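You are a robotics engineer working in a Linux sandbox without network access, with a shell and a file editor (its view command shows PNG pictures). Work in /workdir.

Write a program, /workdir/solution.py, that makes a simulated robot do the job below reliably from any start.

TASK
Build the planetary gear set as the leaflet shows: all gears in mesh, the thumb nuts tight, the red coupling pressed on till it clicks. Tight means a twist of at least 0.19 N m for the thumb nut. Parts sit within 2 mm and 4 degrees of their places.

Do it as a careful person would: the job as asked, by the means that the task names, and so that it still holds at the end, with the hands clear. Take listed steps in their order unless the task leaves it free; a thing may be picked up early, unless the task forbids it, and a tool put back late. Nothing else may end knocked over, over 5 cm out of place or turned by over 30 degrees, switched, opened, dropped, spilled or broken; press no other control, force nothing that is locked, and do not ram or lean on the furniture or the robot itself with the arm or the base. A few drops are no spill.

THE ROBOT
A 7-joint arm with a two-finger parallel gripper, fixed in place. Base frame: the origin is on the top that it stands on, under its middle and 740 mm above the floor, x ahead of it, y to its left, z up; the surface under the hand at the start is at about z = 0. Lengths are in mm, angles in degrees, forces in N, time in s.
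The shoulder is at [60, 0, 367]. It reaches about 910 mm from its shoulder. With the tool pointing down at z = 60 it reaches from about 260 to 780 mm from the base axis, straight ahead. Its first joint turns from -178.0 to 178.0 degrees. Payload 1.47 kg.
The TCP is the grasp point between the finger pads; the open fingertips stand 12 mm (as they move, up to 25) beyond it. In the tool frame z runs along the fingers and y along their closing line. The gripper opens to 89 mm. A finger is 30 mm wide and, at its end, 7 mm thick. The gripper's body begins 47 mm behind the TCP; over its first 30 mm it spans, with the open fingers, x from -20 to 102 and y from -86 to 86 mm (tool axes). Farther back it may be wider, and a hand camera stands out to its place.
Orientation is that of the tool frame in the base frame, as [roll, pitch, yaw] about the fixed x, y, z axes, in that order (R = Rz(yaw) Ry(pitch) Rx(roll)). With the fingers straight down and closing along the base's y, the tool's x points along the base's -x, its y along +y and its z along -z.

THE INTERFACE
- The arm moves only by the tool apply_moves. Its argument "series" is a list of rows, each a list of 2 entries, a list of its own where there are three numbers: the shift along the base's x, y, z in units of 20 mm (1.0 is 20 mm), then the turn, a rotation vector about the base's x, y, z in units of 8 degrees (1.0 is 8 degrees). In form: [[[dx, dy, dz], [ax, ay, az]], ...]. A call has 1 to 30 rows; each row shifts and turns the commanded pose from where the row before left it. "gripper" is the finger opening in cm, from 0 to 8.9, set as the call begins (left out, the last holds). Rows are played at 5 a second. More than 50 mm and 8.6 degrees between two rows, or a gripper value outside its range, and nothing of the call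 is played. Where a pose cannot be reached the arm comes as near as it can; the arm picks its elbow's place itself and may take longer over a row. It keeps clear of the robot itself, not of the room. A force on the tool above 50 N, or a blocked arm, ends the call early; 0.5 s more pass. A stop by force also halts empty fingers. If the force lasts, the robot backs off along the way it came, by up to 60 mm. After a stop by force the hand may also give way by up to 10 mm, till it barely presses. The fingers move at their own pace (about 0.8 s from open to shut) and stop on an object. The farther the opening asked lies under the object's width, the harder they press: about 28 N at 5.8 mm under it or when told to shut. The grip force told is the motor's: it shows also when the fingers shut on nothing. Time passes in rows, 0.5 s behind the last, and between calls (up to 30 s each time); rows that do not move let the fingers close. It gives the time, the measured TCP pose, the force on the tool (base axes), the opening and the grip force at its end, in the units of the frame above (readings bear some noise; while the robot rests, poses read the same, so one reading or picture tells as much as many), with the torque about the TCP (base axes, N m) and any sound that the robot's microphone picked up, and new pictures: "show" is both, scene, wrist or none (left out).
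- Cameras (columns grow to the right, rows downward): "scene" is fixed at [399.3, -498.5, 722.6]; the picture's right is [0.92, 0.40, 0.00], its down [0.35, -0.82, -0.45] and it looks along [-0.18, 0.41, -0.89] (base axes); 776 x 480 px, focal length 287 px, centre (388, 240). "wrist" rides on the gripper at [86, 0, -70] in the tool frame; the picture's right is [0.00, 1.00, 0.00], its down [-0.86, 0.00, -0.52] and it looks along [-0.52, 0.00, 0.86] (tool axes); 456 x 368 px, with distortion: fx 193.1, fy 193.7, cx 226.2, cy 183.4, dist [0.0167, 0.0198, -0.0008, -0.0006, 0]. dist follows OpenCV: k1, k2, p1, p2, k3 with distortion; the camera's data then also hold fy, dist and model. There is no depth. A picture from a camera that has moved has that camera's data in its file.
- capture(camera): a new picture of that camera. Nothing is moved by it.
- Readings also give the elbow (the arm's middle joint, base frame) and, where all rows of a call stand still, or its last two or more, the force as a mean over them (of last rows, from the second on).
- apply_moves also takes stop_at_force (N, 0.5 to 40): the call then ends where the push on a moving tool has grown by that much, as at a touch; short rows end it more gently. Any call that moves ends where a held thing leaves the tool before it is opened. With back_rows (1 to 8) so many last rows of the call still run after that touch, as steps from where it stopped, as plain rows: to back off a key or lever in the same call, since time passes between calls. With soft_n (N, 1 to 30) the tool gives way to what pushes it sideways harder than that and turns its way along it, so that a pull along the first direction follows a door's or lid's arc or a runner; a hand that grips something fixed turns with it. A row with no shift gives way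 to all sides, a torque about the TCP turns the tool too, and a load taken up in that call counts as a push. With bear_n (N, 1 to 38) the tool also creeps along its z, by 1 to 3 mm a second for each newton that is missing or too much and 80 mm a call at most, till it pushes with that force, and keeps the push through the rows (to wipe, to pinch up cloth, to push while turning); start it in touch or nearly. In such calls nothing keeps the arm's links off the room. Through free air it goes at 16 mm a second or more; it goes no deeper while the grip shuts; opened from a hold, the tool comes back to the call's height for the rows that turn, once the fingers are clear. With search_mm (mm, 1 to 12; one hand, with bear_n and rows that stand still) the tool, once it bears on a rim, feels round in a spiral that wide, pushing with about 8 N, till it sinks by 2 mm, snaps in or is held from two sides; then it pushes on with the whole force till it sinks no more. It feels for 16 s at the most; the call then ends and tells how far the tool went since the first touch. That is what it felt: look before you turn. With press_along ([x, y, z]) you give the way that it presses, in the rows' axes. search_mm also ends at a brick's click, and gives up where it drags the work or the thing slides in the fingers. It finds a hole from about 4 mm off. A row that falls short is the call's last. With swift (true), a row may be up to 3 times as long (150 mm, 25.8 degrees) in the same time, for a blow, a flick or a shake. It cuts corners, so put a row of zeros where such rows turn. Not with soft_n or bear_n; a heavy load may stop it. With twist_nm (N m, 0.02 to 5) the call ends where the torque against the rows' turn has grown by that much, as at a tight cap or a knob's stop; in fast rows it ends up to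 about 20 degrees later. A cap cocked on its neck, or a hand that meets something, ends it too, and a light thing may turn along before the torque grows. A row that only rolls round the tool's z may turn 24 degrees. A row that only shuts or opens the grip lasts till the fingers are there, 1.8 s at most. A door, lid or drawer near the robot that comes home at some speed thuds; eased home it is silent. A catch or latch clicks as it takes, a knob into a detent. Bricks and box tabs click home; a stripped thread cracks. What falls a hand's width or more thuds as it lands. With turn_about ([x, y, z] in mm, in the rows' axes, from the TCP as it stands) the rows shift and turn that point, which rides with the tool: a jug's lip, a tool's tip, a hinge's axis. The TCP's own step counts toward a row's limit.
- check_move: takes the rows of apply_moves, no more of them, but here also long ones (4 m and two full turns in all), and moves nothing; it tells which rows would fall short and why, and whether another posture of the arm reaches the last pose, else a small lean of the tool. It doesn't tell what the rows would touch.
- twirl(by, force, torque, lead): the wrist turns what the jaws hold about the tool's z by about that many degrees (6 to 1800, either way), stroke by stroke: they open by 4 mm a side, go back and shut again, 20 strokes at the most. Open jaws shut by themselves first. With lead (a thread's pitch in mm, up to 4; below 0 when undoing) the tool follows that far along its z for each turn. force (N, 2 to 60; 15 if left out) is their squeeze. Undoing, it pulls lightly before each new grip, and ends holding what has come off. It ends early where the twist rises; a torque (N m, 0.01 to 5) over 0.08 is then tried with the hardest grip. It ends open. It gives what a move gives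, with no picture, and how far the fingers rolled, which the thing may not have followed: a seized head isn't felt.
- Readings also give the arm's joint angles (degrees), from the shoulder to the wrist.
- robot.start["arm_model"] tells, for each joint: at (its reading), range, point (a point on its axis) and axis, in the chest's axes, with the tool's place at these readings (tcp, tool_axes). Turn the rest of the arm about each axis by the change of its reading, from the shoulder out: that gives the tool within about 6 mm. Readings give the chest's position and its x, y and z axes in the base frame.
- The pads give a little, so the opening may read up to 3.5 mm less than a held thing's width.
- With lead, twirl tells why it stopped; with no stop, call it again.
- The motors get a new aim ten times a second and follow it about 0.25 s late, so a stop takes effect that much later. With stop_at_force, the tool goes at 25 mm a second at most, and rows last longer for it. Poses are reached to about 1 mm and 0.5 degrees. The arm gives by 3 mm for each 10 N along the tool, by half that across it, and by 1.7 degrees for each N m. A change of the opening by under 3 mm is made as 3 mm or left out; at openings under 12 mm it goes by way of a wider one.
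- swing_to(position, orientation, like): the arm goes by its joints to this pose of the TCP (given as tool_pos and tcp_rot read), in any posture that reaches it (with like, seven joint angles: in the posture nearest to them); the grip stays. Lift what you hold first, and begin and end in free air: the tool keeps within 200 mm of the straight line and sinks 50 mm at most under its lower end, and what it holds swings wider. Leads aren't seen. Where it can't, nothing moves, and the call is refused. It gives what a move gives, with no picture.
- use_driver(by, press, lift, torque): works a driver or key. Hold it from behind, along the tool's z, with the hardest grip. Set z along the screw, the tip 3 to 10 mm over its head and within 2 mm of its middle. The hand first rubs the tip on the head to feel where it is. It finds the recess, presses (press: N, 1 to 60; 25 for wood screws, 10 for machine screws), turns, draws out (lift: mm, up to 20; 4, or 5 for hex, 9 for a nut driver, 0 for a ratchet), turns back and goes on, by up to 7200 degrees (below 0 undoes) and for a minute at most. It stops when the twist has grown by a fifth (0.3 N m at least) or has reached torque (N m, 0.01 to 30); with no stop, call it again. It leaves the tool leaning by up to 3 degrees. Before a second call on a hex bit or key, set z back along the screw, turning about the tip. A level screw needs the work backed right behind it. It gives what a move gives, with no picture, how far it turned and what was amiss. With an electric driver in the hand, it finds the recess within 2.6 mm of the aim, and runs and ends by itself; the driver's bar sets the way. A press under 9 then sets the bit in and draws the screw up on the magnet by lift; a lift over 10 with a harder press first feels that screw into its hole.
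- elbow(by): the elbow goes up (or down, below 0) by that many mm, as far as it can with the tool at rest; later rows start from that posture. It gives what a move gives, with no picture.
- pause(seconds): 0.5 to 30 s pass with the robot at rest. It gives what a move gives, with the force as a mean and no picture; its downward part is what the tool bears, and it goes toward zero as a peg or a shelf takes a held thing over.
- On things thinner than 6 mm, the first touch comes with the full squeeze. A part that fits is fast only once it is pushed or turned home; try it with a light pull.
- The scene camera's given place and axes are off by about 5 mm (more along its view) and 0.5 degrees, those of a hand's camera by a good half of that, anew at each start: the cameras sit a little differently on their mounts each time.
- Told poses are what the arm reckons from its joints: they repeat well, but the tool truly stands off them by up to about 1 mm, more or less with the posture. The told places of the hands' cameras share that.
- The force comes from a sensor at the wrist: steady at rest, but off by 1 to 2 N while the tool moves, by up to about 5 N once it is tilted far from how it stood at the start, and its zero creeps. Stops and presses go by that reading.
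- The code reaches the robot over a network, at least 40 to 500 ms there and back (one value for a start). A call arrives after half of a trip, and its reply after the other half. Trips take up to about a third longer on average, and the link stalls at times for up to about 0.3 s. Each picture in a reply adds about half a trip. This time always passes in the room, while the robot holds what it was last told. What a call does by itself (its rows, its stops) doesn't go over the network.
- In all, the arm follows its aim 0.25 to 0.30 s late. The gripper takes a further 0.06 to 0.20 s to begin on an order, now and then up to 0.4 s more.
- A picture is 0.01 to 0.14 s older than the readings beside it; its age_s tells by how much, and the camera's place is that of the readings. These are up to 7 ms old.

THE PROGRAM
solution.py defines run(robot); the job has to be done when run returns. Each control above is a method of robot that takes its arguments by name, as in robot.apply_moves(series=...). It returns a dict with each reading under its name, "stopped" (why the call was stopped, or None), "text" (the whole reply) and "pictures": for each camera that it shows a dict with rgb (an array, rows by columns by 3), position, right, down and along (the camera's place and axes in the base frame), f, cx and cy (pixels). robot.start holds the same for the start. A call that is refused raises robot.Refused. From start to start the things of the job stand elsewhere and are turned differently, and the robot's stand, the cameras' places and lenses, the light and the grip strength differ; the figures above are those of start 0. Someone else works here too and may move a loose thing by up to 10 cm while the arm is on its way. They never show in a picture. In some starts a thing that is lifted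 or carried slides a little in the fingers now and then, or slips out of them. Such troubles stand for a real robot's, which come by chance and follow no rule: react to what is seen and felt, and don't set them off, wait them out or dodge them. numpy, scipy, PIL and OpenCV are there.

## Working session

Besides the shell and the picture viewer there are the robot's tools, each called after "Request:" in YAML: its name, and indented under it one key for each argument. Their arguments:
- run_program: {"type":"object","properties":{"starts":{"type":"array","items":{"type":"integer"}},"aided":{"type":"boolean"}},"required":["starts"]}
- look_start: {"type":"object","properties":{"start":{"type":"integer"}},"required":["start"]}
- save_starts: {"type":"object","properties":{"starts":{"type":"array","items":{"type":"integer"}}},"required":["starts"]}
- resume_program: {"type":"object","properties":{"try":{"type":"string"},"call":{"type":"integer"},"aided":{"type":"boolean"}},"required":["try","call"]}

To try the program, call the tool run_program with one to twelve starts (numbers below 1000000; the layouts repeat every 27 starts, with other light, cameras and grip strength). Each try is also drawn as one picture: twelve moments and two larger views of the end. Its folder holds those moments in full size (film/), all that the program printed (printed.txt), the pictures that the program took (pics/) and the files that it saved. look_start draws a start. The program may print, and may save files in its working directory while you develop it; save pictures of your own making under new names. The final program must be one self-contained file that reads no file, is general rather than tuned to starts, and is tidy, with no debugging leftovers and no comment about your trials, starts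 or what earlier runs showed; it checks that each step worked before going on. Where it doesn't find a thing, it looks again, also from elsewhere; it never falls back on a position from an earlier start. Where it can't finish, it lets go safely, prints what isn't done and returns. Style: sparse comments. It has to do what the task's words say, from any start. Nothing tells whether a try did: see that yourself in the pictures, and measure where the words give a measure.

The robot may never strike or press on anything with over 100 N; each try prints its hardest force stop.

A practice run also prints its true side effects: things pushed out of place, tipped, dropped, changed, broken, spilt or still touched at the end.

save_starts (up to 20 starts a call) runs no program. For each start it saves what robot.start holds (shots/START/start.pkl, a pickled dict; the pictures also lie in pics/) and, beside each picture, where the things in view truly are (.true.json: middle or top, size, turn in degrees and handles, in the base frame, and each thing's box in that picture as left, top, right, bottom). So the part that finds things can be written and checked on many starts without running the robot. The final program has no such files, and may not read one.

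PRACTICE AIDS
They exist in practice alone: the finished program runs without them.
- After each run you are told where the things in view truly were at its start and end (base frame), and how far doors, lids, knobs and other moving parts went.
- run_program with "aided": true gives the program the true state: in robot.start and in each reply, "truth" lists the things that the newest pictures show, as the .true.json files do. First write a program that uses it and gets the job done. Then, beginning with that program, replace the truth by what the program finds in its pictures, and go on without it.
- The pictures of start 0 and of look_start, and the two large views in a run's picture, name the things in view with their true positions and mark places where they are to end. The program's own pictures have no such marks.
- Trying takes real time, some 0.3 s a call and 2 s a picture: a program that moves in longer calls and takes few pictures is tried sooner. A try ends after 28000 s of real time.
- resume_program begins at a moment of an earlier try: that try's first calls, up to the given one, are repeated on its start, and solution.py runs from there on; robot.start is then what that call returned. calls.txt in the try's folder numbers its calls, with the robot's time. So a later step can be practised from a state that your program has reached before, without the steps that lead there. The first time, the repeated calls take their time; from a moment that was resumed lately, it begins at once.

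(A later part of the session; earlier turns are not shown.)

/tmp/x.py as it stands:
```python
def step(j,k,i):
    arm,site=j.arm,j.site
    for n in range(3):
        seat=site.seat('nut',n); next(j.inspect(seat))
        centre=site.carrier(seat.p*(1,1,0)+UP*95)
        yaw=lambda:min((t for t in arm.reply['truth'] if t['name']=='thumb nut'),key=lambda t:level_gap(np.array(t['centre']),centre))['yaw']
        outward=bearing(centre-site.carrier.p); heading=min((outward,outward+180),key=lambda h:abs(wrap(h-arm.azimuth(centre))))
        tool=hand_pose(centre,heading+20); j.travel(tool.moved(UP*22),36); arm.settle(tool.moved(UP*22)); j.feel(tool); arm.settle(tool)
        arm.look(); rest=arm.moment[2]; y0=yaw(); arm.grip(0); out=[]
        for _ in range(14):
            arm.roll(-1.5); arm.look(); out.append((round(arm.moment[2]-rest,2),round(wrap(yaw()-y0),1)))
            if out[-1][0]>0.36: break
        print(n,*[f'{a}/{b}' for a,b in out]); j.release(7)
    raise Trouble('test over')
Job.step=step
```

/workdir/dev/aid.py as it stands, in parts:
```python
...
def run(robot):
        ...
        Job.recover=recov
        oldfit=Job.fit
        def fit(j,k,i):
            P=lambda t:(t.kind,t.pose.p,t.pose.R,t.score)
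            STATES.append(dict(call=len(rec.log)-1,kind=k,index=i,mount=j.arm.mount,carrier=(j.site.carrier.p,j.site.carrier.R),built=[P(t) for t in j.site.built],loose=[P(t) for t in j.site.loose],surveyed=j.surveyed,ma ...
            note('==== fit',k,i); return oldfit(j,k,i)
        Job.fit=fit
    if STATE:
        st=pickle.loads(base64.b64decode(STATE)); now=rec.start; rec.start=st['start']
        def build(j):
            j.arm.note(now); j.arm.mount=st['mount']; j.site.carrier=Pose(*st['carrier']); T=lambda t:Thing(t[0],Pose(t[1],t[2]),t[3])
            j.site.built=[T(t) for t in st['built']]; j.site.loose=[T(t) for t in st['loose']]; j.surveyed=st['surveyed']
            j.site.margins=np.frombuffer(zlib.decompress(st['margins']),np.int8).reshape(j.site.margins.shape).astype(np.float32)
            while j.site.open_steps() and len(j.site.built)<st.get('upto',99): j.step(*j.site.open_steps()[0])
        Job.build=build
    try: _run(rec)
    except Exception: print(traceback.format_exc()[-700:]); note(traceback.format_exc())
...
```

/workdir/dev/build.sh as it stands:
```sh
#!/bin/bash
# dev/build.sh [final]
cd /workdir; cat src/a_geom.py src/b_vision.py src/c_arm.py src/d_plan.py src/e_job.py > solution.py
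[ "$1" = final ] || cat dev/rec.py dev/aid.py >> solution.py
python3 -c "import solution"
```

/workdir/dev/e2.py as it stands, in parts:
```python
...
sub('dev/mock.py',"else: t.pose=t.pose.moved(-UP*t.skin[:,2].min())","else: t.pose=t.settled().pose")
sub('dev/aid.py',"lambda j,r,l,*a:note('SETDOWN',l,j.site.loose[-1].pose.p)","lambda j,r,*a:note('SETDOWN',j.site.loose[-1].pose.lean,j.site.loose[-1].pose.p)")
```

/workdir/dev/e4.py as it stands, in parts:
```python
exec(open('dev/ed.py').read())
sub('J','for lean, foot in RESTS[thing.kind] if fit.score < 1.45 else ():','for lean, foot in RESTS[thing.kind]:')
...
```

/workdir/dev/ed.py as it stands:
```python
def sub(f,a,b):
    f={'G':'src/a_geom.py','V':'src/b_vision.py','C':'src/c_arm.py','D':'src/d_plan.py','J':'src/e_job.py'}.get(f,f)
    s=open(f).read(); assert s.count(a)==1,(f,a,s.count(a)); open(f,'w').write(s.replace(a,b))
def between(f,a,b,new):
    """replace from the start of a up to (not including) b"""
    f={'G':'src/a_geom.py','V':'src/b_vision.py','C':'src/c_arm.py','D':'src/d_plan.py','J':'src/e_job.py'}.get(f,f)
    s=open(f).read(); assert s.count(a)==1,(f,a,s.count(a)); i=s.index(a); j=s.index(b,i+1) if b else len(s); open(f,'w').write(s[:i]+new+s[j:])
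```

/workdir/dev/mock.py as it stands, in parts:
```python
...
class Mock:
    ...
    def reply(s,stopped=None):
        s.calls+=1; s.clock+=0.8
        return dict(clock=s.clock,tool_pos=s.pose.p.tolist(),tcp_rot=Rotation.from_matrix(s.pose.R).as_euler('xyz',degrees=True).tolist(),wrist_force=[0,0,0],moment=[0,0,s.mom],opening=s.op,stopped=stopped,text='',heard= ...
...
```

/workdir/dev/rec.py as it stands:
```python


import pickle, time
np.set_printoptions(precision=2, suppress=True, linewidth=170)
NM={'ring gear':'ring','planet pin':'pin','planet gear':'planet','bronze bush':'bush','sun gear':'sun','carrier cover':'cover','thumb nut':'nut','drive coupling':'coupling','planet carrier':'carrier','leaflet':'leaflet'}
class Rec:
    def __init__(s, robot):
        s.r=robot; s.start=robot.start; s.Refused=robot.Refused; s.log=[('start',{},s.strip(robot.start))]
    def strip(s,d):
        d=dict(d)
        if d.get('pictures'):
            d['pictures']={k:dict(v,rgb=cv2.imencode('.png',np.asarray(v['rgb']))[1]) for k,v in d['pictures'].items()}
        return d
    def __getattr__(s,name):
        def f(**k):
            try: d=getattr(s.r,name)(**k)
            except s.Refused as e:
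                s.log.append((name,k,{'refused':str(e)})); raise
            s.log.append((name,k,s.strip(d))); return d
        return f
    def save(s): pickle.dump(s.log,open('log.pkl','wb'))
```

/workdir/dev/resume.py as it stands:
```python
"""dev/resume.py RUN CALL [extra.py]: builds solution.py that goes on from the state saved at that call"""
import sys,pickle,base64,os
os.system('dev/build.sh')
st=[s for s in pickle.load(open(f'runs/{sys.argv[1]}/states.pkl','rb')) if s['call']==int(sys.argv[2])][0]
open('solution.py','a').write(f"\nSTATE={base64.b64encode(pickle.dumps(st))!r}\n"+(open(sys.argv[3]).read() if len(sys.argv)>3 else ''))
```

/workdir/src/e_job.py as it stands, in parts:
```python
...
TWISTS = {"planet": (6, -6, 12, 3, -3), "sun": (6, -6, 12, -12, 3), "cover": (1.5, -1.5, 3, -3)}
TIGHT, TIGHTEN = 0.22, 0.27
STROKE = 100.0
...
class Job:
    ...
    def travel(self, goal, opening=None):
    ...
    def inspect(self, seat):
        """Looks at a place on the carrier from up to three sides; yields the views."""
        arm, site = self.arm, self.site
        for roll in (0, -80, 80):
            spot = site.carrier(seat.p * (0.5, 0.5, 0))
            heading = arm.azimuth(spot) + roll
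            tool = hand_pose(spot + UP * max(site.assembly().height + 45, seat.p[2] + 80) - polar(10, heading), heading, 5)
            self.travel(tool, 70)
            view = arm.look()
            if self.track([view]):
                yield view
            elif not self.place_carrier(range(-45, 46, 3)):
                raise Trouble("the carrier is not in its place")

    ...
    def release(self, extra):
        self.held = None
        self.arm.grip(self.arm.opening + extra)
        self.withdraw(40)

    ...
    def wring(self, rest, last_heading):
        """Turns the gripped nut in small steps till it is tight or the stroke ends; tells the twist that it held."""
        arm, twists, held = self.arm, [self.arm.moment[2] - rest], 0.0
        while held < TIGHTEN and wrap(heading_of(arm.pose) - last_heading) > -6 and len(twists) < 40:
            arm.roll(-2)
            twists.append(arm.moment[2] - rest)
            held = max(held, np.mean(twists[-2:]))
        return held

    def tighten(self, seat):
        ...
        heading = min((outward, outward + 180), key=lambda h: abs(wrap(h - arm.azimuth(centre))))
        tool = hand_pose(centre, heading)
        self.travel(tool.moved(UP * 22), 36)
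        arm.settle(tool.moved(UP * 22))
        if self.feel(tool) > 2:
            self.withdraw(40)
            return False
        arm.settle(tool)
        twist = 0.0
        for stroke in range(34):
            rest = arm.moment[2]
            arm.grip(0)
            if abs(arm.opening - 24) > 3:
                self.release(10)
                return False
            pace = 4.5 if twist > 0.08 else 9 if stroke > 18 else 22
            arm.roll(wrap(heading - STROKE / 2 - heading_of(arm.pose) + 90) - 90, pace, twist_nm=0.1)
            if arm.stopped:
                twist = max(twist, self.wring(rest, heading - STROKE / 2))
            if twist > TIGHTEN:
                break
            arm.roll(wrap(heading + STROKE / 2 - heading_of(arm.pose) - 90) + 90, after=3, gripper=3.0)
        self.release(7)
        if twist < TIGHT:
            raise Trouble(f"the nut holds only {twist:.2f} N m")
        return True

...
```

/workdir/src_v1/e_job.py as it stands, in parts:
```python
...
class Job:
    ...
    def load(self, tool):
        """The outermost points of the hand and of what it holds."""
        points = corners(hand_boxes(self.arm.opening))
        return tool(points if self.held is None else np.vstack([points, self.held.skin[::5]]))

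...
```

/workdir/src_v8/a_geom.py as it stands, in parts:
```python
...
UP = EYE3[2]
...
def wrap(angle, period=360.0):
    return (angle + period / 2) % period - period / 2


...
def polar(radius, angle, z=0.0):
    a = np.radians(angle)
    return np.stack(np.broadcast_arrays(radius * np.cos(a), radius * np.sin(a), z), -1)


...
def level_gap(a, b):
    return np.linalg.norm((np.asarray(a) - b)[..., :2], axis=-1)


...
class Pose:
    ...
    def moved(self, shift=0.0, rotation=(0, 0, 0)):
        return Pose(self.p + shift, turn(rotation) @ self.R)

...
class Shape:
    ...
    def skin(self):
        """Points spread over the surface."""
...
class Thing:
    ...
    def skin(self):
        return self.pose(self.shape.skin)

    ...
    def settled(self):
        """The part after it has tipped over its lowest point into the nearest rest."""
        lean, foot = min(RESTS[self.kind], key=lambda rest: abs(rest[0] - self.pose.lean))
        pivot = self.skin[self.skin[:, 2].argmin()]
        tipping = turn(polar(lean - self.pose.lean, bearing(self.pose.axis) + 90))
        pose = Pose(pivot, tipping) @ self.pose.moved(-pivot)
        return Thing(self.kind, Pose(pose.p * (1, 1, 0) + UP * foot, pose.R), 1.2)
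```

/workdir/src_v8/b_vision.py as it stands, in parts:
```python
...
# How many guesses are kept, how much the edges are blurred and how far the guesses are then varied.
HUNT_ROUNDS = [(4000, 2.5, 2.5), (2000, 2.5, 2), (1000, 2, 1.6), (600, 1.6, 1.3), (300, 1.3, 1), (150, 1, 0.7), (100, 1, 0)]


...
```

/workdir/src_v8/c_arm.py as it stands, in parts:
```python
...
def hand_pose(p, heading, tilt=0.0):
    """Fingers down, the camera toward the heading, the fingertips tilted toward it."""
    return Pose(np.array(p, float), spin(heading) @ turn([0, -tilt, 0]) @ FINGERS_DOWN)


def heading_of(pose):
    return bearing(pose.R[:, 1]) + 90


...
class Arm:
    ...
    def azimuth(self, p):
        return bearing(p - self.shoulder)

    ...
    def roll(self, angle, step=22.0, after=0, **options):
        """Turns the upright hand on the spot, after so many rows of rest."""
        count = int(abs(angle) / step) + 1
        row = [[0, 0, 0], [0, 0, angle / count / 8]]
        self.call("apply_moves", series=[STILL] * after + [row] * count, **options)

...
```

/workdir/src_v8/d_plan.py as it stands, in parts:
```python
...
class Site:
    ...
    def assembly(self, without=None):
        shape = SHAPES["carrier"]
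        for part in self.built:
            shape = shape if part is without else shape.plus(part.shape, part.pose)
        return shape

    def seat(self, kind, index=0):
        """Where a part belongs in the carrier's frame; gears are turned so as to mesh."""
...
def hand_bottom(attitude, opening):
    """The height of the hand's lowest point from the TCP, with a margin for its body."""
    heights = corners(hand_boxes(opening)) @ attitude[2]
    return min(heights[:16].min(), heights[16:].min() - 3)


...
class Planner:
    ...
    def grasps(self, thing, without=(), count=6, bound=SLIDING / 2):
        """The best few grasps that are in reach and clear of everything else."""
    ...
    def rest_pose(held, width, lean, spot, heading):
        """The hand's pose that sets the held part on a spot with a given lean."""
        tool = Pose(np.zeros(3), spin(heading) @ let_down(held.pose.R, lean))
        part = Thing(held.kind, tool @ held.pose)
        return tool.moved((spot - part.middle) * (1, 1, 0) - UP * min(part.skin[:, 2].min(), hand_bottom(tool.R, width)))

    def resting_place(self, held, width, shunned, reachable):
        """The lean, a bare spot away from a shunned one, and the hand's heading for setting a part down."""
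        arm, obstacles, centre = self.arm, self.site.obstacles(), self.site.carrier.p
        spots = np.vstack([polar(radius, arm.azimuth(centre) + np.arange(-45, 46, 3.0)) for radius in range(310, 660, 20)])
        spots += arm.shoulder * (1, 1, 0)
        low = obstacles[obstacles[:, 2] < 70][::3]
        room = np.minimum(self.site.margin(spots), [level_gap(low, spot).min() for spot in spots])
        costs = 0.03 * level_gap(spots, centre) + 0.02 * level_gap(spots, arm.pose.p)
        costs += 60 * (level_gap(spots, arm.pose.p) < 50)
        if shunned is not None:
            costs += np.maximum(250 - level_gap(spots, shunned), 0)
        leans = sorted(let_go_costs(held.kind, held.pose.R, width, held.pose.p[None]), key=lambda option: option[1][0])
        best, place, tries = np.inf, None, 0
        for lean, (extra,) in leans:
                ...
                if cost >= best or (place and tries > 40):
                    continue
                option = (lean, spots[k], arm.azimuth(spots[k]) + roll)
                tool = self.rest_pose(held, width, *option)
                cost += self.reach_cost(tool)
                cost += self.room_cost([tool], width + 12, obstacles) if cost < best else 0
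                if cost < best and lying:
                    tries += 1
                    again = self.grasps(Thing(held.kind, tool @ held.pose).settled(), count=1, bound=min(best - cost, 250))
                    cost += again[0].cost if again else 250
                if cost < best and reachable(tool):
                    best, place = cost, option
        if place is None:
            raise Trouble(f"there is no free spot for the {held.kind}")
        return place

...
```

Request:
resume_program:
  try: "022_start101"
  call: 623
  aided: true

```text
start 101: the program crashed; ended at 1052 s after 0 calls; force stops 0; side effects: none; picture: runs/023_start101/film.png
truly, at the start (base frame, mm): planet carrier middle [491.0, 42.0, 32.0], turned 178.0 degrees; ring gear middle [673.0, 6.0, 7.0], turned -110.0 degrees; planet pin middle [505.0, 165.0, 25.0], turned 132.0 degrees; planet gear middle [291.0, 124.0, 12.0], turned -15.0 degrees; planet pin middle [158.0, 19.0, 25.0], turned 26.0 degrees; planet gear middle [406.0, 222.0, 12.0], turned -114.0 degrees; planet pin middle [378.0, -85.0, 25.0], turned -18.0 degrees; planet gear middle [303.0, -103.0, 12.0], turned 29.0 degrees; bronze bush middle [320.0, 29.0, 7.0], turned -3.0 degrees; sun gear middle [248.0, 31.0, 35.0], turned -34.0 degrees; carrier cover middle [846.0, 52.0, 9.0], turned -180.0 degrees; thumb nut middle [436.0, -106.0, 12.0], turned -171.0 degrees; thumb nut middle [607.0, 138.0, 12.0], turned 147.0 degrees; thumb nut middle [245.0, 181.0, 12.0], turned 1.0 degrees; drive coupling middle [651.0, 193.0, 13.0], turned 30.0 degrees; leaflet middle [432.0, -283.0, 133.0], turned -174.0 degrees
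truly, at the end (base frame, mm): planet carrier middle [491.0, 41.0, 32.0], turned 177.0 degrees; ring gear middle [492.0, 41.0, 29.0], turned -99.0 degrees; planet pin middle [490.0, 8.0, 30.0], turned 109.0 degrees; planet gear middle [463.0, 60.0, 34.0], turned 32.0 degrees; planet pin middle [463.0, 60.0, 30.0], turned 41.0 degrees; planet pin middle [522.0, 57.0, 30.0], turned -19.0 degrees; planet gear middle [522.0, 57.0, 34.0], turned 32.0 degrees; sun gear middle [491.0, 41.0, 47.0], turned -40.0 degrees; carrier cover middle [492.0, 42.0, 56.0], turned 177.0 degrees; thumb nut middle [459.0, 25.0, 65.0], turned -179.0 degrees; thumb nut middle [522.0, 22.0, 65.0], turned 99.0 degrees; thumb nut middle [493.0, 77.0, 65.0], turned 49.0 degrees; drive coupling middle [651.0, 193.0, 13.0], turned 30.0 degrees; leaflet middle [432.0, -283.0, 133.0], turned -174.0 degrees
Traceback (most recent call last):
  File "solution.py", line 2221, in run
    oldins=Job.insert; dropped=set(); rng=np.random.default_rng(int(abs(robot.start['pictures']['scene']['position'][0])*1000))
                                                                        ~~~~~~~~~~~~~~~~~~~~~~~^^^^^^^^^
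KeyError: 'scene'
```

```bash
cd /workdir; python3 - <<'EOF'
exec(open('dev/ed.py').read())
sub('dev/aid.py',"robot.start['pictures']['scene']['position'][0]","list(robot.start['pictures'].values())[0]['position'][0]")
sub('dev/aid.py',"rec.start=st['start']","rec.start=dict(st['start'],pictures=dict.fromkeys(('scene','wrist'),now['pictures']['wrist']))")
EOF
python3 dev/resume.py 022_start101 623 /tmp/x.py
```

```text
(no output)
```

Request:
resume_program:
  try: "022_start101"
  call: 623
  aided: true

```text
start 101: the program ran to its end; ended at 1176 s after 120 calls; force stops 0; side effects: none; picture: runs/024_start101/film.png
truly, at the start (base frame, mm): planet carrier middle [491.0, 42.0, 32.0], turned 178.0 degrees; ring gear middle [673.0, 6.0, 7.0], turned -110.0 degrees; planet pin middle [505.0, 165.0, 25.0], turned 132.0 degrees; planet gear middle [291.0, 124.0, 12.0], turned -15.0 degrees; planet pin middle [158.0, 19.0, 25.0], turned 26.0 degrees; planet gear middle [406.0, 222.0, 12.0], turned -114.0 degrees; planet pin middle [378.0, -85.0, 25.0], turned -18.0 degrees; planet gear middle [303.0, -103.0, 12.0], turned 29.0 degrees; bronze bush middle [320.0, 29.0, 7.0], turned -3.0 degrees; sun gear middle [248.0, 31.0, 35.0], turned -34.0 degrees; carrier cover middle [846.0, 52.0, 9.0], turned -180.0 degrees; thumb nut middle [436.0, -106.0, 12.0], turned -171.0 degrees; thumb nut middle [607.0, 138.0, 12.0], turned 147.0 degrees; thumb nut middle [245.0, 181.0, 12.0], turned 1.0 degrees; drive coupling middle [651.0, 193.0, 13.0], turned 30.0 degrees; leaflet middle [432.0, -283.0, 133.0], turned -174.0 degrees
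truly, at the end (base frame, mm): planet carrier middle [491.0, 42.0, 32.0], turned 177.0 degrees; ring gear middle [492.0, 41.0, 29.0], turned -99.0 degrees; planet pin middle [490.0, 8.0, 30.0], turned 109.0 degrees; planet gear middle [463.0, 60.0, 34.0], turned 32.0 degrees; planet pin middle [463.0, 60.0, 30.0], turned 41.0 degrees; planet pin middle [522.0, 57.0, 30.0], turned -20.0 degrees; planet gear middle [522.0, 57.0, 34.0], turned 32.0 degrees; sun gear middle [491.0, 42.0, 47.0], turned -40.0 degrees; carrier cover middle [492.0, 42.0, 56.0], turned 177.0 degrees; thumb nut middle [459.0, 25.0, 65.0], turned 180.0 degrees; thumb nut middle [522.0, 22.0, 65.0], turned 89.0 degrees; thumb nut middle [493.0, 78.0, 65.0], turned 45.0 degrees; drive coupling middle [651.0, 193.0, 13.0], turned 30.0 degrees; leaflet middle [432.0, -283.0, 133.0], turned -174.0 degrees
0 0.16/-1.0 0.09/-1.0 0.14/-1.0 0.13/-1.0 0.13/-1.0 0.06/-1.0 0.09/-2.0 0.03/-2.0 0.0/-2.0 0.03/-2.0 -0.07/-2.0 0.02/-2.0 0.02/-2.0 -0.08/-1.0
1 0.16/-1.0 0.12/-1.0 0.18/-2.0 0.15/-3.0 0.23/-4.0 0.25/-5.0 0.24/-6.0 0.23/-7.0 0.32/-8.0 0.3/-8.0 0.21/-9.0 0.15/-9.0 0.26/-9.0 0.12/-10.0
2 0.19/0.0 0.21/-1.0 0.16/-1.0 0.19/-2.0 0.17/-2.0 0.15/-2.0 0.17/-3.0 0.18/-3.0 0.19/-3.0 0.12/-3.0 0.14/-3.0 0.14/-4.0 0.11/-4.0 0.08/-4.0
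Stopped: test over. Not done: coupling
```

```bash
cd /workdir; grep -n "fit nut" runs/022_start101/notes.txt; grep -n "wring\|STOP" runs/022_start101/notes.txt | tail -22 | cut -c1-200; python3 - <<'EOF'
import pickle
l=pickle.load(open('runs/022_start101/log.pkl','rb'))
print(l[598][2]['text']); 
for i in range(590,621): print(i,{k:(len(v) if k=='series' else v) for k,v in l[i][1].items()},l[i][2]['tcp_rot'][2],l[i][2]['moment'],l[i][2]['opening'],l[i][2]['grip_force'],(l[i][2]['stopped'] or '')[:100])
EOF
```

```text
188:284 t483 ==== fit nut 0
209:392 t663 ==== fit nut 1
228:499 t839 ==== fit nut 2
202:377 t644   STOP [460.2  24.4  94.8] [-0.2 -0.4  0.9] stopped in row 12: the torque grew by the amount asked; the commanded pose is now the meas
203:383 t649 wring 0.24 rest 0.0 -0.04 [(-19.5, 0.13), (-21.2, 0.2), (-23.3, 0.22), (-25.4, 0.23), (-27.1, 0.23), (-29.0, 0.24)] F [ 1.  -0.4  0.7]
204:386 t654   STOP [459.2  24.5  94.5] [0.2 1.1 0.6] stopped in row 3: the torque grew by the amount asked; the commanded pose is now the measu
205:388 t656 wring 0.31 rest 0.0 -0.14 [(69.1, 0.27), (66.8, 0.34)] F [0.8 0.4 0.2]
223:488 t827   STOP [522.5  21.4  95.7] [0.3 0.9 1.1] stopped in row 4: the torque grew by the amount asked; the commanded pose is now the measu
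224:495 t833 wring 0.28 rest 0.0 -0.08 [(-3.2, 0.17), (-5.0, 0.15), (-7.2, 0.2), (-9.3, 0.15), (-11.0, 0.22), (-13.0, 0.24), (-15.1, 0.32)] F [1.  0.1 0.7]
242:597 t1023   STOP [493.5  77.8  94.3] [-0.2 -0.3  0.1] stopped in row 12: the torque grew by the amount asked; the commanded pose is now the meas
243:605 t1030 wring 0.2 rest 0.01 -0.04 [(43.2, 0.08), (41.1, 0.1), (39.2, 0.11), (37.3, 0.12), (35.3, 0.19), (33.5, 0.18), (31.3, 0.17), (29.4, 0.26)] F [ 0.6 -0.2  0.6]
244:608 t1034   STOP [492.9  77.5  94.2] [-0.1 -0.7  0.3] stopped in row 2: the torque grew by the amount asked; the commanded pose is now the measu
245:619 t1044 wring 0.28 rest 0.02 -0.11 [(135.1, 0.09), (132.9, 0.07), (130.9, 0.01), (128.6, 0.0), (126.7, -0.02), (124.9, 0.06), (123.3, 0.21), (121.3, 0.24), (119.3, 0.25), (117.2, 0.31), (115.4, 
261:654 t1115   STOP [494.3  42.8 124.6] [-1.3  0.8 12.8] 
262:655 t1116   STOP [494.3  42.6 124.4] [-2.2  0.4 15.3] 
263:656 t1118   STOP [494.1  43.  123.9] [-1.6  0.1 16.8] 
clock: 1023.8
tool_pos: [493.5, 77.8, 94.3]
tcp_rot: [-180.0, 0.2, 43.2]
wrist_force: [0.3, -0.7, 0.8]
moment: [0.03, 0.09, 0.08]
opening: 23.2
grip_force: 28.2
joint angles: [1.9, 21.2, 7.6, 134.7, -6.8, 24.6, -28.0]
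elbow: [214.0, 12.1, 621.1]
joints allow a turn about the tool's z of: [250.0, -190.0]
chest position: [0.1, 0.0, 367.0]
chest axes: [[1.0, 0.0, 0.0], [0.0, 1.0, 0.0], [0.0, 0.0, 1.0]]
590 {'series': 1, 'gripper': 0.0} 137.2 [-0.15, 0.17, 0.0] 24.3 27.8 
591 {'series': 12, 'twist_nm': 0.1} 37.1 [-0.07, 0.07, 0.03] 23.2 28.0 
592 {'series': 8, 'gripper': 3.0} 137.7 [0.02, 0.1, 0.02] 29.7 0.0 
593 {'series': 1, 'gripper': 0.0} 137.5 [-0.06, 0.12, 0.01] 24.3 27.4 
594 {'series': 12, 'twist_nm': 0.1} 37.2 [-0.03, 0.01, 0.03] 23.2 28.1 
595 {'series': 8, 'gripper': 3.0} 137.6 [-0.04, 0.09, 0.01] 29.7 0.1 
596 {'series': 1, 'gripper': 0.0} 137.4 [-0.06, 0.21, -0.01] 24.3 27.7 
597 {'series': 12, 'twist_nm': 0.1} 44.7 [-0.01, 0.16, -0.04] 23.2 28.0 stopped in row 12: the torque grew by the amount asked; the commanded pose is now the measured one
598 {'series': 1} 43.2 [0.03, 0.09, 0.08] 23.2 28.2 
599 {'series': 1} 41.1 [-0.02, 0.12, 0.1] 23.2 27.9 
600 {'series': 1} 39.2 [0.03, 0.09, 0.11] 23.2 27.8 
601 {'series': 1} 37.3 [0.03, 0.08, 0.12] 23.2 28.1 
602 {'series': 1} 35.3 [0.01, 0.12, 0.19] 23.2 27.9 
603 {'series': 1} 33.5 [-0.05, 0.06, 0.18] 23.2 27.9 
604 {'series': 1} 31.3 [0.04, 0.2, 0.17] 23.2 27.9 
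605 {'series': 1} 29.4 [-0.07, 0.1, 0.26] 23.2 28.1 
606 {'series': 8, 'gripper': 3.0} 137.2 [-0.01, 0.06, 0.02] 29.7 0.1 
607 {'series': 1, 'gripper': 0.0} 137.0 [0.12, 0.08, -0.02] 24.8 27.5 
608 {'series': 23, 'twist_nm': 0.1} 136.3 [-0.01, 0.16, -0.11] 24.3 27.9 stopped in row 2: the torque grew by the amount asked; the commanded pose is now the measured one
609 {'series': 1} 135.1 [-0.01, 0.06, 0.09] 24.3 28.1 
610 {'series': 1} 132.9 [0.0, 0.06, 0.07] 24.3 27.8 
611 {'series': 1} 130.9 [0.01, 0.1, 0.01] 24.0 28.2 
612 {'series': 1} 128.6 [0.06, 0.09, 0.0] 24.0 27.3 
613 {'series': 1} 126.7 [-0.02, 0.07, -0.02] 23.5 27.8 
614 {'series': 1} 124.9 [0.02, 0.05, 0.06] 23.2 27.5 
615 {'series': 1} 123.3 [-0.04, 0.07, 0.21] 23.2 27.7 
616 {'series': 1} 121.3 [0.01, 0.06, 0.24] 23.2 28.5 
617 {'series': 1} 119.3 [-0.01, 0.04, 0.25] 23.2 27.6 
618 {'series': 1} 117.2 [0.03, 0.1, 0.31] 23.2 27.4 
619 {'series': 1} 115.4 [-0.05, 0.16, 0.3] 23.2 28.2 
620 {'series': 1, 'gripper': 3.02} 114.8 [-0.03, 0.08, 0.01] 30.5 0.1 
```

```bash
cd /workdir; cat > /tmp/x.py <<'EOF'
Y=[]
def wring(j,rest,last):
    arm=j.arm; out=[]
    yaw=lambda:min((t for t in arm.reply['truth'] if t['name']=='thumb nut'),key=lambda t:level_gap(np.array(t['centre']),arm.pose.p))['yaw']
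    while wrap(heading_of(arm.pose)-last)>-6:
        arm.roll(-2,show='wrist'); Y.append(yaw()); out.append(f"{wrap(Y[0]-Y[-1]):.0f}:{arm.moment[2]-rest:.2f}"+('' if arm.opening<23.35 else f'({arm.opening})'))
    print(*out); 
    if len(Y)>90: j.release(7); j.site.built+= [None]*5; raise KeyboardInterrupt
    return 0.1
Job.wring=wring
_r=run
def run(robot):
    try: _r(robot)
    except KeyboardInterrupt: pass
EOF
python3 dev/resume.py 022_start101 499 /tmp/x.py
```

```text
(no output)
```

Request:
resume_program:
  try: "022_start101"
  call: 499
  aided: true

```text
start 101: the program ran to its end; ended at 1151 s after 234 calls; force stops 0; side effects: none; picture: runs/025_start101/film.png
truly, at the start (base frame, mm): planet carrier middle [491.0, 42.0, 32.0], turned 178.0 degrees; ring gear middle [673.0, 6.0, 7.0], turned -110.0 degrees; planet pin middle [505.0, 165.0, 25.0], turned 132.0 degrees; planet gear middle [291.0, 124.0, 12.0], turned -15.0 degrees; planet pin middle [158.0, 19.0, 25.0], turned 26.0 degrees; planet gear middle [406.0, 222.0, 12.0], turned -114.0 degrees; planet pin middle [378.0, -85.0, 25.0], turned -18.0 degrees; planet gear middle [303.0, -103.0, 12.0], turned 29.0 degrees; bronze bush middle [320.0, 29.0, 7.0], turned -3.0 degrees; sun gear middle [248.0, 31.0, 35.0], turned -34.0 degrees; carrier cover middle [846.0, 52.0, 9.0], turned -180.0 degrees; thumb nut middle [436.0, -106.0, 12.0], turned -171.0 degrees; thumb nut middle [607.0, 138.0, 12.0], turned 147.0 degrees; thumb nut middle [245.0, 181.0, 12.0], turned 1.0 degrees; drive coupling middle [651.0, 193.0, 13.0], turned 30.0 degrees; leaflet middle [432.0, -283.0, 133.0], turned -174.0 degrees
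truly, at the end (base frame, mm): planet carrier middle [491.0, 41.0, 32.0], turned 177.0 degrees; ring gear middle [492.0, 41.0, 29.0], turned -99.0 degrees; planet pin middle [490.0, 8.0, 30.0], turned 109.0 degrees; planet gear middle [463.0, 60.0, 34.0], turned 32.0 degrees; planet pin middle [463.0, 60.0, 30.0], turned 41.0 degrees; planet pin middle [522.0, 57.0, 30.0], turned -20.0 degrees; planet gear middle [522.0, 57.0, 34.0], turned 32.0 degrees; sun gear middle [491.0, 41.0, 47.0], turned -40.0 degrees; carrier cover middle [492.0, 41.0, 56.0], turned 177.0 degrees; thumb nut middle [459.0, 25.0, 65.0], turned -179.0 degrees; thumb nut middle [522.0, 22.0, 65.0], turned 99.0 degrees; thumb nut middle [493.0, 77.0, 65.0], turned 14.0 degrees; drive coupling middle [651.0, 193.0, 13.0], turned 30.0 degrees; leaflet middle [432.0, -283.0, 133.0], turned -174.0 degrees
0:0.11(24.8) 2:0.11(24.8) 2:0.10(24.8) 2:0.10(24.8) 3:0.08(24.3) 3:0.05(24.3) 3:0.03(24.0) 3:0.01(24.0) 3:-0.05(23.5) 2:0.02 3:0.13 5:0.18 6:0.21 8:0.23 10:0.18 12:0.30 13:0.35 15:0.35 17:0.31 18:0.46(23.5) 19:0.44(23.5) 20:0.47(23.5) 20:0.41(24.0) 20:0.35(24.0) 21:0.34(24.3) 21:0.24(24.3) 21:0.34(24.8) 21:0.22(24.8)
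21:0.33 22:0.41(23.5) 22:0.39(23.5) 22:0.31(24.0) 23:0.34(24.0) 23:0.35(24.3) 23:0.28(24.3) 23:0.27(24.8) 23:0.28(24.8) 23:0.26(24.8) 24:0.24(24.8) 24:0.23(24.8) 24:0.16(24.8) 24:0.14(24.8) 24:0.11(24.8) 24:0.13(24.8) 24:0.10(24.8) 24:0.06(24.3) 24:0.02(24.3) 24:0.02(24.0) 24:0.00(24.0) 24:-0.06(23.5) 24:0.03 24:0.22 24:0.38 24:0.33(23.5) 25:0.38(23.5) 25:0.33(24.0) 25:0.32(24.3) 25:0.33(24.3) 25:0.26(24.3) 26:0.24(24.8) 26:0.26(24.8) 26:0.21(24.8) 26:0.05(24.8) 26:0.15(24.8) 26:0.15(24.8) 26:0.17(24.8) 26:0.13(24.8) 26:0.08(24.8) 26:0.07(24.3) 26:0.06(24.3) 26:-0.01(24.0) 26:-0.04(24.0) 26:-0.08(23.5) 26:-0.10 26:0.15 26:0.28 26:0.37(23.5) 26:0.42(23.5) 27:0.36(24.0) 27:0.36(24.0) 27:0.34(24.3)
27:0.32 27:0.48(23.5) 28:0.42(23.5) 28:0.39(24.0) 28:0.39(24.0) 28:0.36(24.3) 28:0.33(24.3) 29:0.30(24.8) 29:0.28(24.8) 29:0.29(24.8) 29:0.27(24.8) 29:0.22(24.8) 29:0.21(24.8) 29:0.20(24.8) 29:0.17(24.8) 29:0.11(24.8) 29:0.12(24.8) 29:0.09(24.3) 29:0.07(24.3) 29:0.03(24.0) 29:-0.04(23.5) 29:-0.06(23.5) 29:0.08 29:0.22 29:0.37 29:0.45(23.5) 30:0.40(24.0) 30:0.38(24.0) 30:0.32(24.3) 30:0.36(24.3) 30:0.33(24.8) 30:0.30(24.8) 30:0.27(24.8) 30:0.25(24.8) 30:0.23(24.8) 30:0.22(24.8) 30:0.17(24.8) 30:0.15(24.8) 30:0.15(24.8) 30:0.11(24.8) 30:0.10(24.3) 30:0.00(24.3) 30:0.06(24.0) 30:0.02(24.0) 30:-0.09(23.5) 30:0.03 30:0.20 31:0.39 31:0.45(23.5) 31:0.40(23.5)
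```

```bash
cd /workdir; cat > /tmp/e3.py <<'EOF'
exec(open('dev/ed.py').read())
sub('J','TIGHT, TIGHTEN = 0.22, 0.27','TIGHT, TIGHTEN = 0.24, 0.33')
sub('J','''        arm, twists, held = self.arm, [self.arm.moment[2] - rest], 0.0
''','''        arm, twists, held = self.arm, [0.0, 0.0], 0.0
''')
sub('J','held = max(held, np.mean(twists[-2:]))','held = max(held, np.mean(twists[-3:]))')
sub('J','''        twist = 0.0
        for stroke in range(34):
            rest = arm.moment[2]
''','''        twist, rests = 0.0, []
        for stroke in range(34):
            rests.append(arm.moment[2])
''')
sub('J','''                twist = max(twist, self.wring(rest, heading - STROKE / 2))
            if twist > TIGHTEN:
                break
''','''                before, twist = twist, max(twist, self.wring(np.mean(rests[-6:]), heading - STROKE / 2))
                if twist > TIGHTEN or before > TIGHT:
                    break
''')
sub('V','HUNT_ROUNDS = [(4000, 2.5, 2.5), (2000, 2.5, 2), (1000, 2, 1.6), (600, 1.6, 1.3), (300, 1.3, 1), (150, 1, 0.7), (100, 1, 0)]',
 'HUNT_ROUNDS = [(4000, 2.5, 2.5), (2000, 2.5, 2), (1000, 2, 1.6), (600, 1.6, 1.3),\n               (300, 1.3, 1), (150, 1, 0.7), (100, 1, 0)]')
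sub('D','''        return tool.moved((spot - part.middle) * (1, 1, 0) - UP * min(part.skin[:, 2].min(), hand_bottom(tool.R, width)))
''','''        lowest = min(part.skin[:, 2].min(), hand_bottom(tool.R, width))
        return tool.moved((spot - part.middle) * (1, 1, 0) - UP * lowest)
''')
sub('D','''        spots = np.vstack([polar(radius, arm.azimuth(centre) + np.arange(-45, 46, 3.0)) for radius in range(310, 660, 20)])
        spots += arm.shoulder * (1, 1, 0)
''','''        headings = arm.azimuth(centre) + np.arange(-45, 46, 3.0)
        spots = np.vstack([polar(radius, headings) for radius in range(310, 660, 20)]) + arm.shoulder * (1, 1, 0)
''')
sub('D','''                    again = self.grasps(Thing(held.kind, tool @ held.pose).settled(), count=1, bound=min(best - cost, 250))
''','''                    resting = Thing(held.kind, tool @ held.pose).settled()
                    again = self.grasps(resting, count=1, bound=min(best - cost, 250))
''')
sub('J','''            heading = arm.azimuth(spot) + roll
            tool = hand_pose(spot + UP * max(site.assembly().height + 45, seat.p[2] + 80) - polar(10, heading), heading, 5)
            self.travel(tool, 70)
''','''            heading, height = arm.azimuth(spot) + roll, max(site.assembly().height + 45, seat.p[2] + 80)
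            self.travel(hand_pose(spot + UP * height - polar(10, heading), heading, 5), 70)
''')
EOF
python3 /tmp/e3.py; dev/build.sh; python3 dev/lint.py; sed -n '/def wring/,/def press_coupling/p' src/e_job.py; grep -n "0.4))" dev/mock.py | cut -c1-120
```

```text
long lines 0
    def wring(self, rest, last_heading):
        """Turns the gripped nut in small steps till it is tight or the stroke ends; tells the twist that it held."""
        arm, twists, held = self.arm, [0.0, 0.0], 0.0
        while held < TIGHTEN and wrap(heading_of(arm.pose) - last_heading) > -6 and len(twists) < 40:
            arm.roll(-2)
            twists.append(arm.moment[2] - rest)
            held = max(held, np.mean(twists[-3:]))
        return held

    def tighten(self, seat):
        """Runs a nut down in strokes that keep the fingers off the sun's shaft; tells whether it is there."""
        arm, site = self.arm, self.site
        if not any(self.match(view, Thing("nut", seat.moved(UP * height))).score > 0.42
                   for view in self.inspect(seat) for height in (6.5, 3, 0)):
            return False
        centre = site.carrier(seat.p * (1, 1, 0) + UP * (70 + 25))
        outward = bearing(centre - site.carrier.p)
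        heading = min((outward, outward + 180), key=lambda h: abs(wrap(h - arm.azimuth(centre))))
        tool = hand_pose(centre, heading)
        self.travel(tool.moved(UP * 22), 36)
        arm.settle(tool.moved(UP * 22))
        if self.feel(tool) > 2:
            self.withdraw(40)
            return False
        arm.settle(tool)
        twist, rests = 0.0, []
        for stroke in range(34):
            rests.append(arm.moment[2])
            arm.grip(0)
            if abs(arm.opening - 24) > 3:
                self.release(10)
                return False
            pace = 4.5 if twist > 0.08 else 9 if stroke > 18 else 22
            arm.roll(wrap(heading - STROKE / 2 - heading_of(arm.pose) + 90) - 90, pace, twist_nm=0.1)
            if arm.stopped:
                before, twist = twist, max(twist, self.wring(np.mean(rests[-6:]), heading - STROKE / 2))
                if twist > TIGHTEN or before > TIGHT:
                    break
            arm.roll(wrap(heading + STROKE / 2 - heading_of(arm.pose) - 90) + 90, after=3, gripper=3.0)
        self.release(7)
        if twist < TIGHT:
            raise Trouble(f"the nut holds only {twist:.2f} N m")
        return True

    def press_coupling(self, seat):
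68:                    s.mom=float(np.clip((t.turned-2200)*0.004,0,0.4))
```

```bash
cd /workdir; (python3 dev/mock.py 3 > /tmp/m1.txt 2>&1 &) ; python3 dev/mock.py 7 | cut -c1-500; sleep 8; cut -c1-500 /tmp/m1.txt; cp -r src src_v9; dev/build.sh
```

```text
== 7 14
The gear set is built.
   cpu 42 clock 991 calls 620 pics 76: ring r778 cost 1024 tilt 20 lean 0; pin r221 cost 5 tilt 10 lean 0; planet r141 cost 40 tilt 25 lean 0; setdown planet 0; cover r726 cost 25 tilt 10 lean 0; setdown cover 0
== 3 14
The gear set is built.
   cpu 34 clock 943 calls 595 pics 72: sun r220 cost -0 tilt 15 lean 0; cover r789 cost 35 tilt 30 lean 0; setdown cover 0; coupling r769 cost 10 tilt 20 lean 0
```

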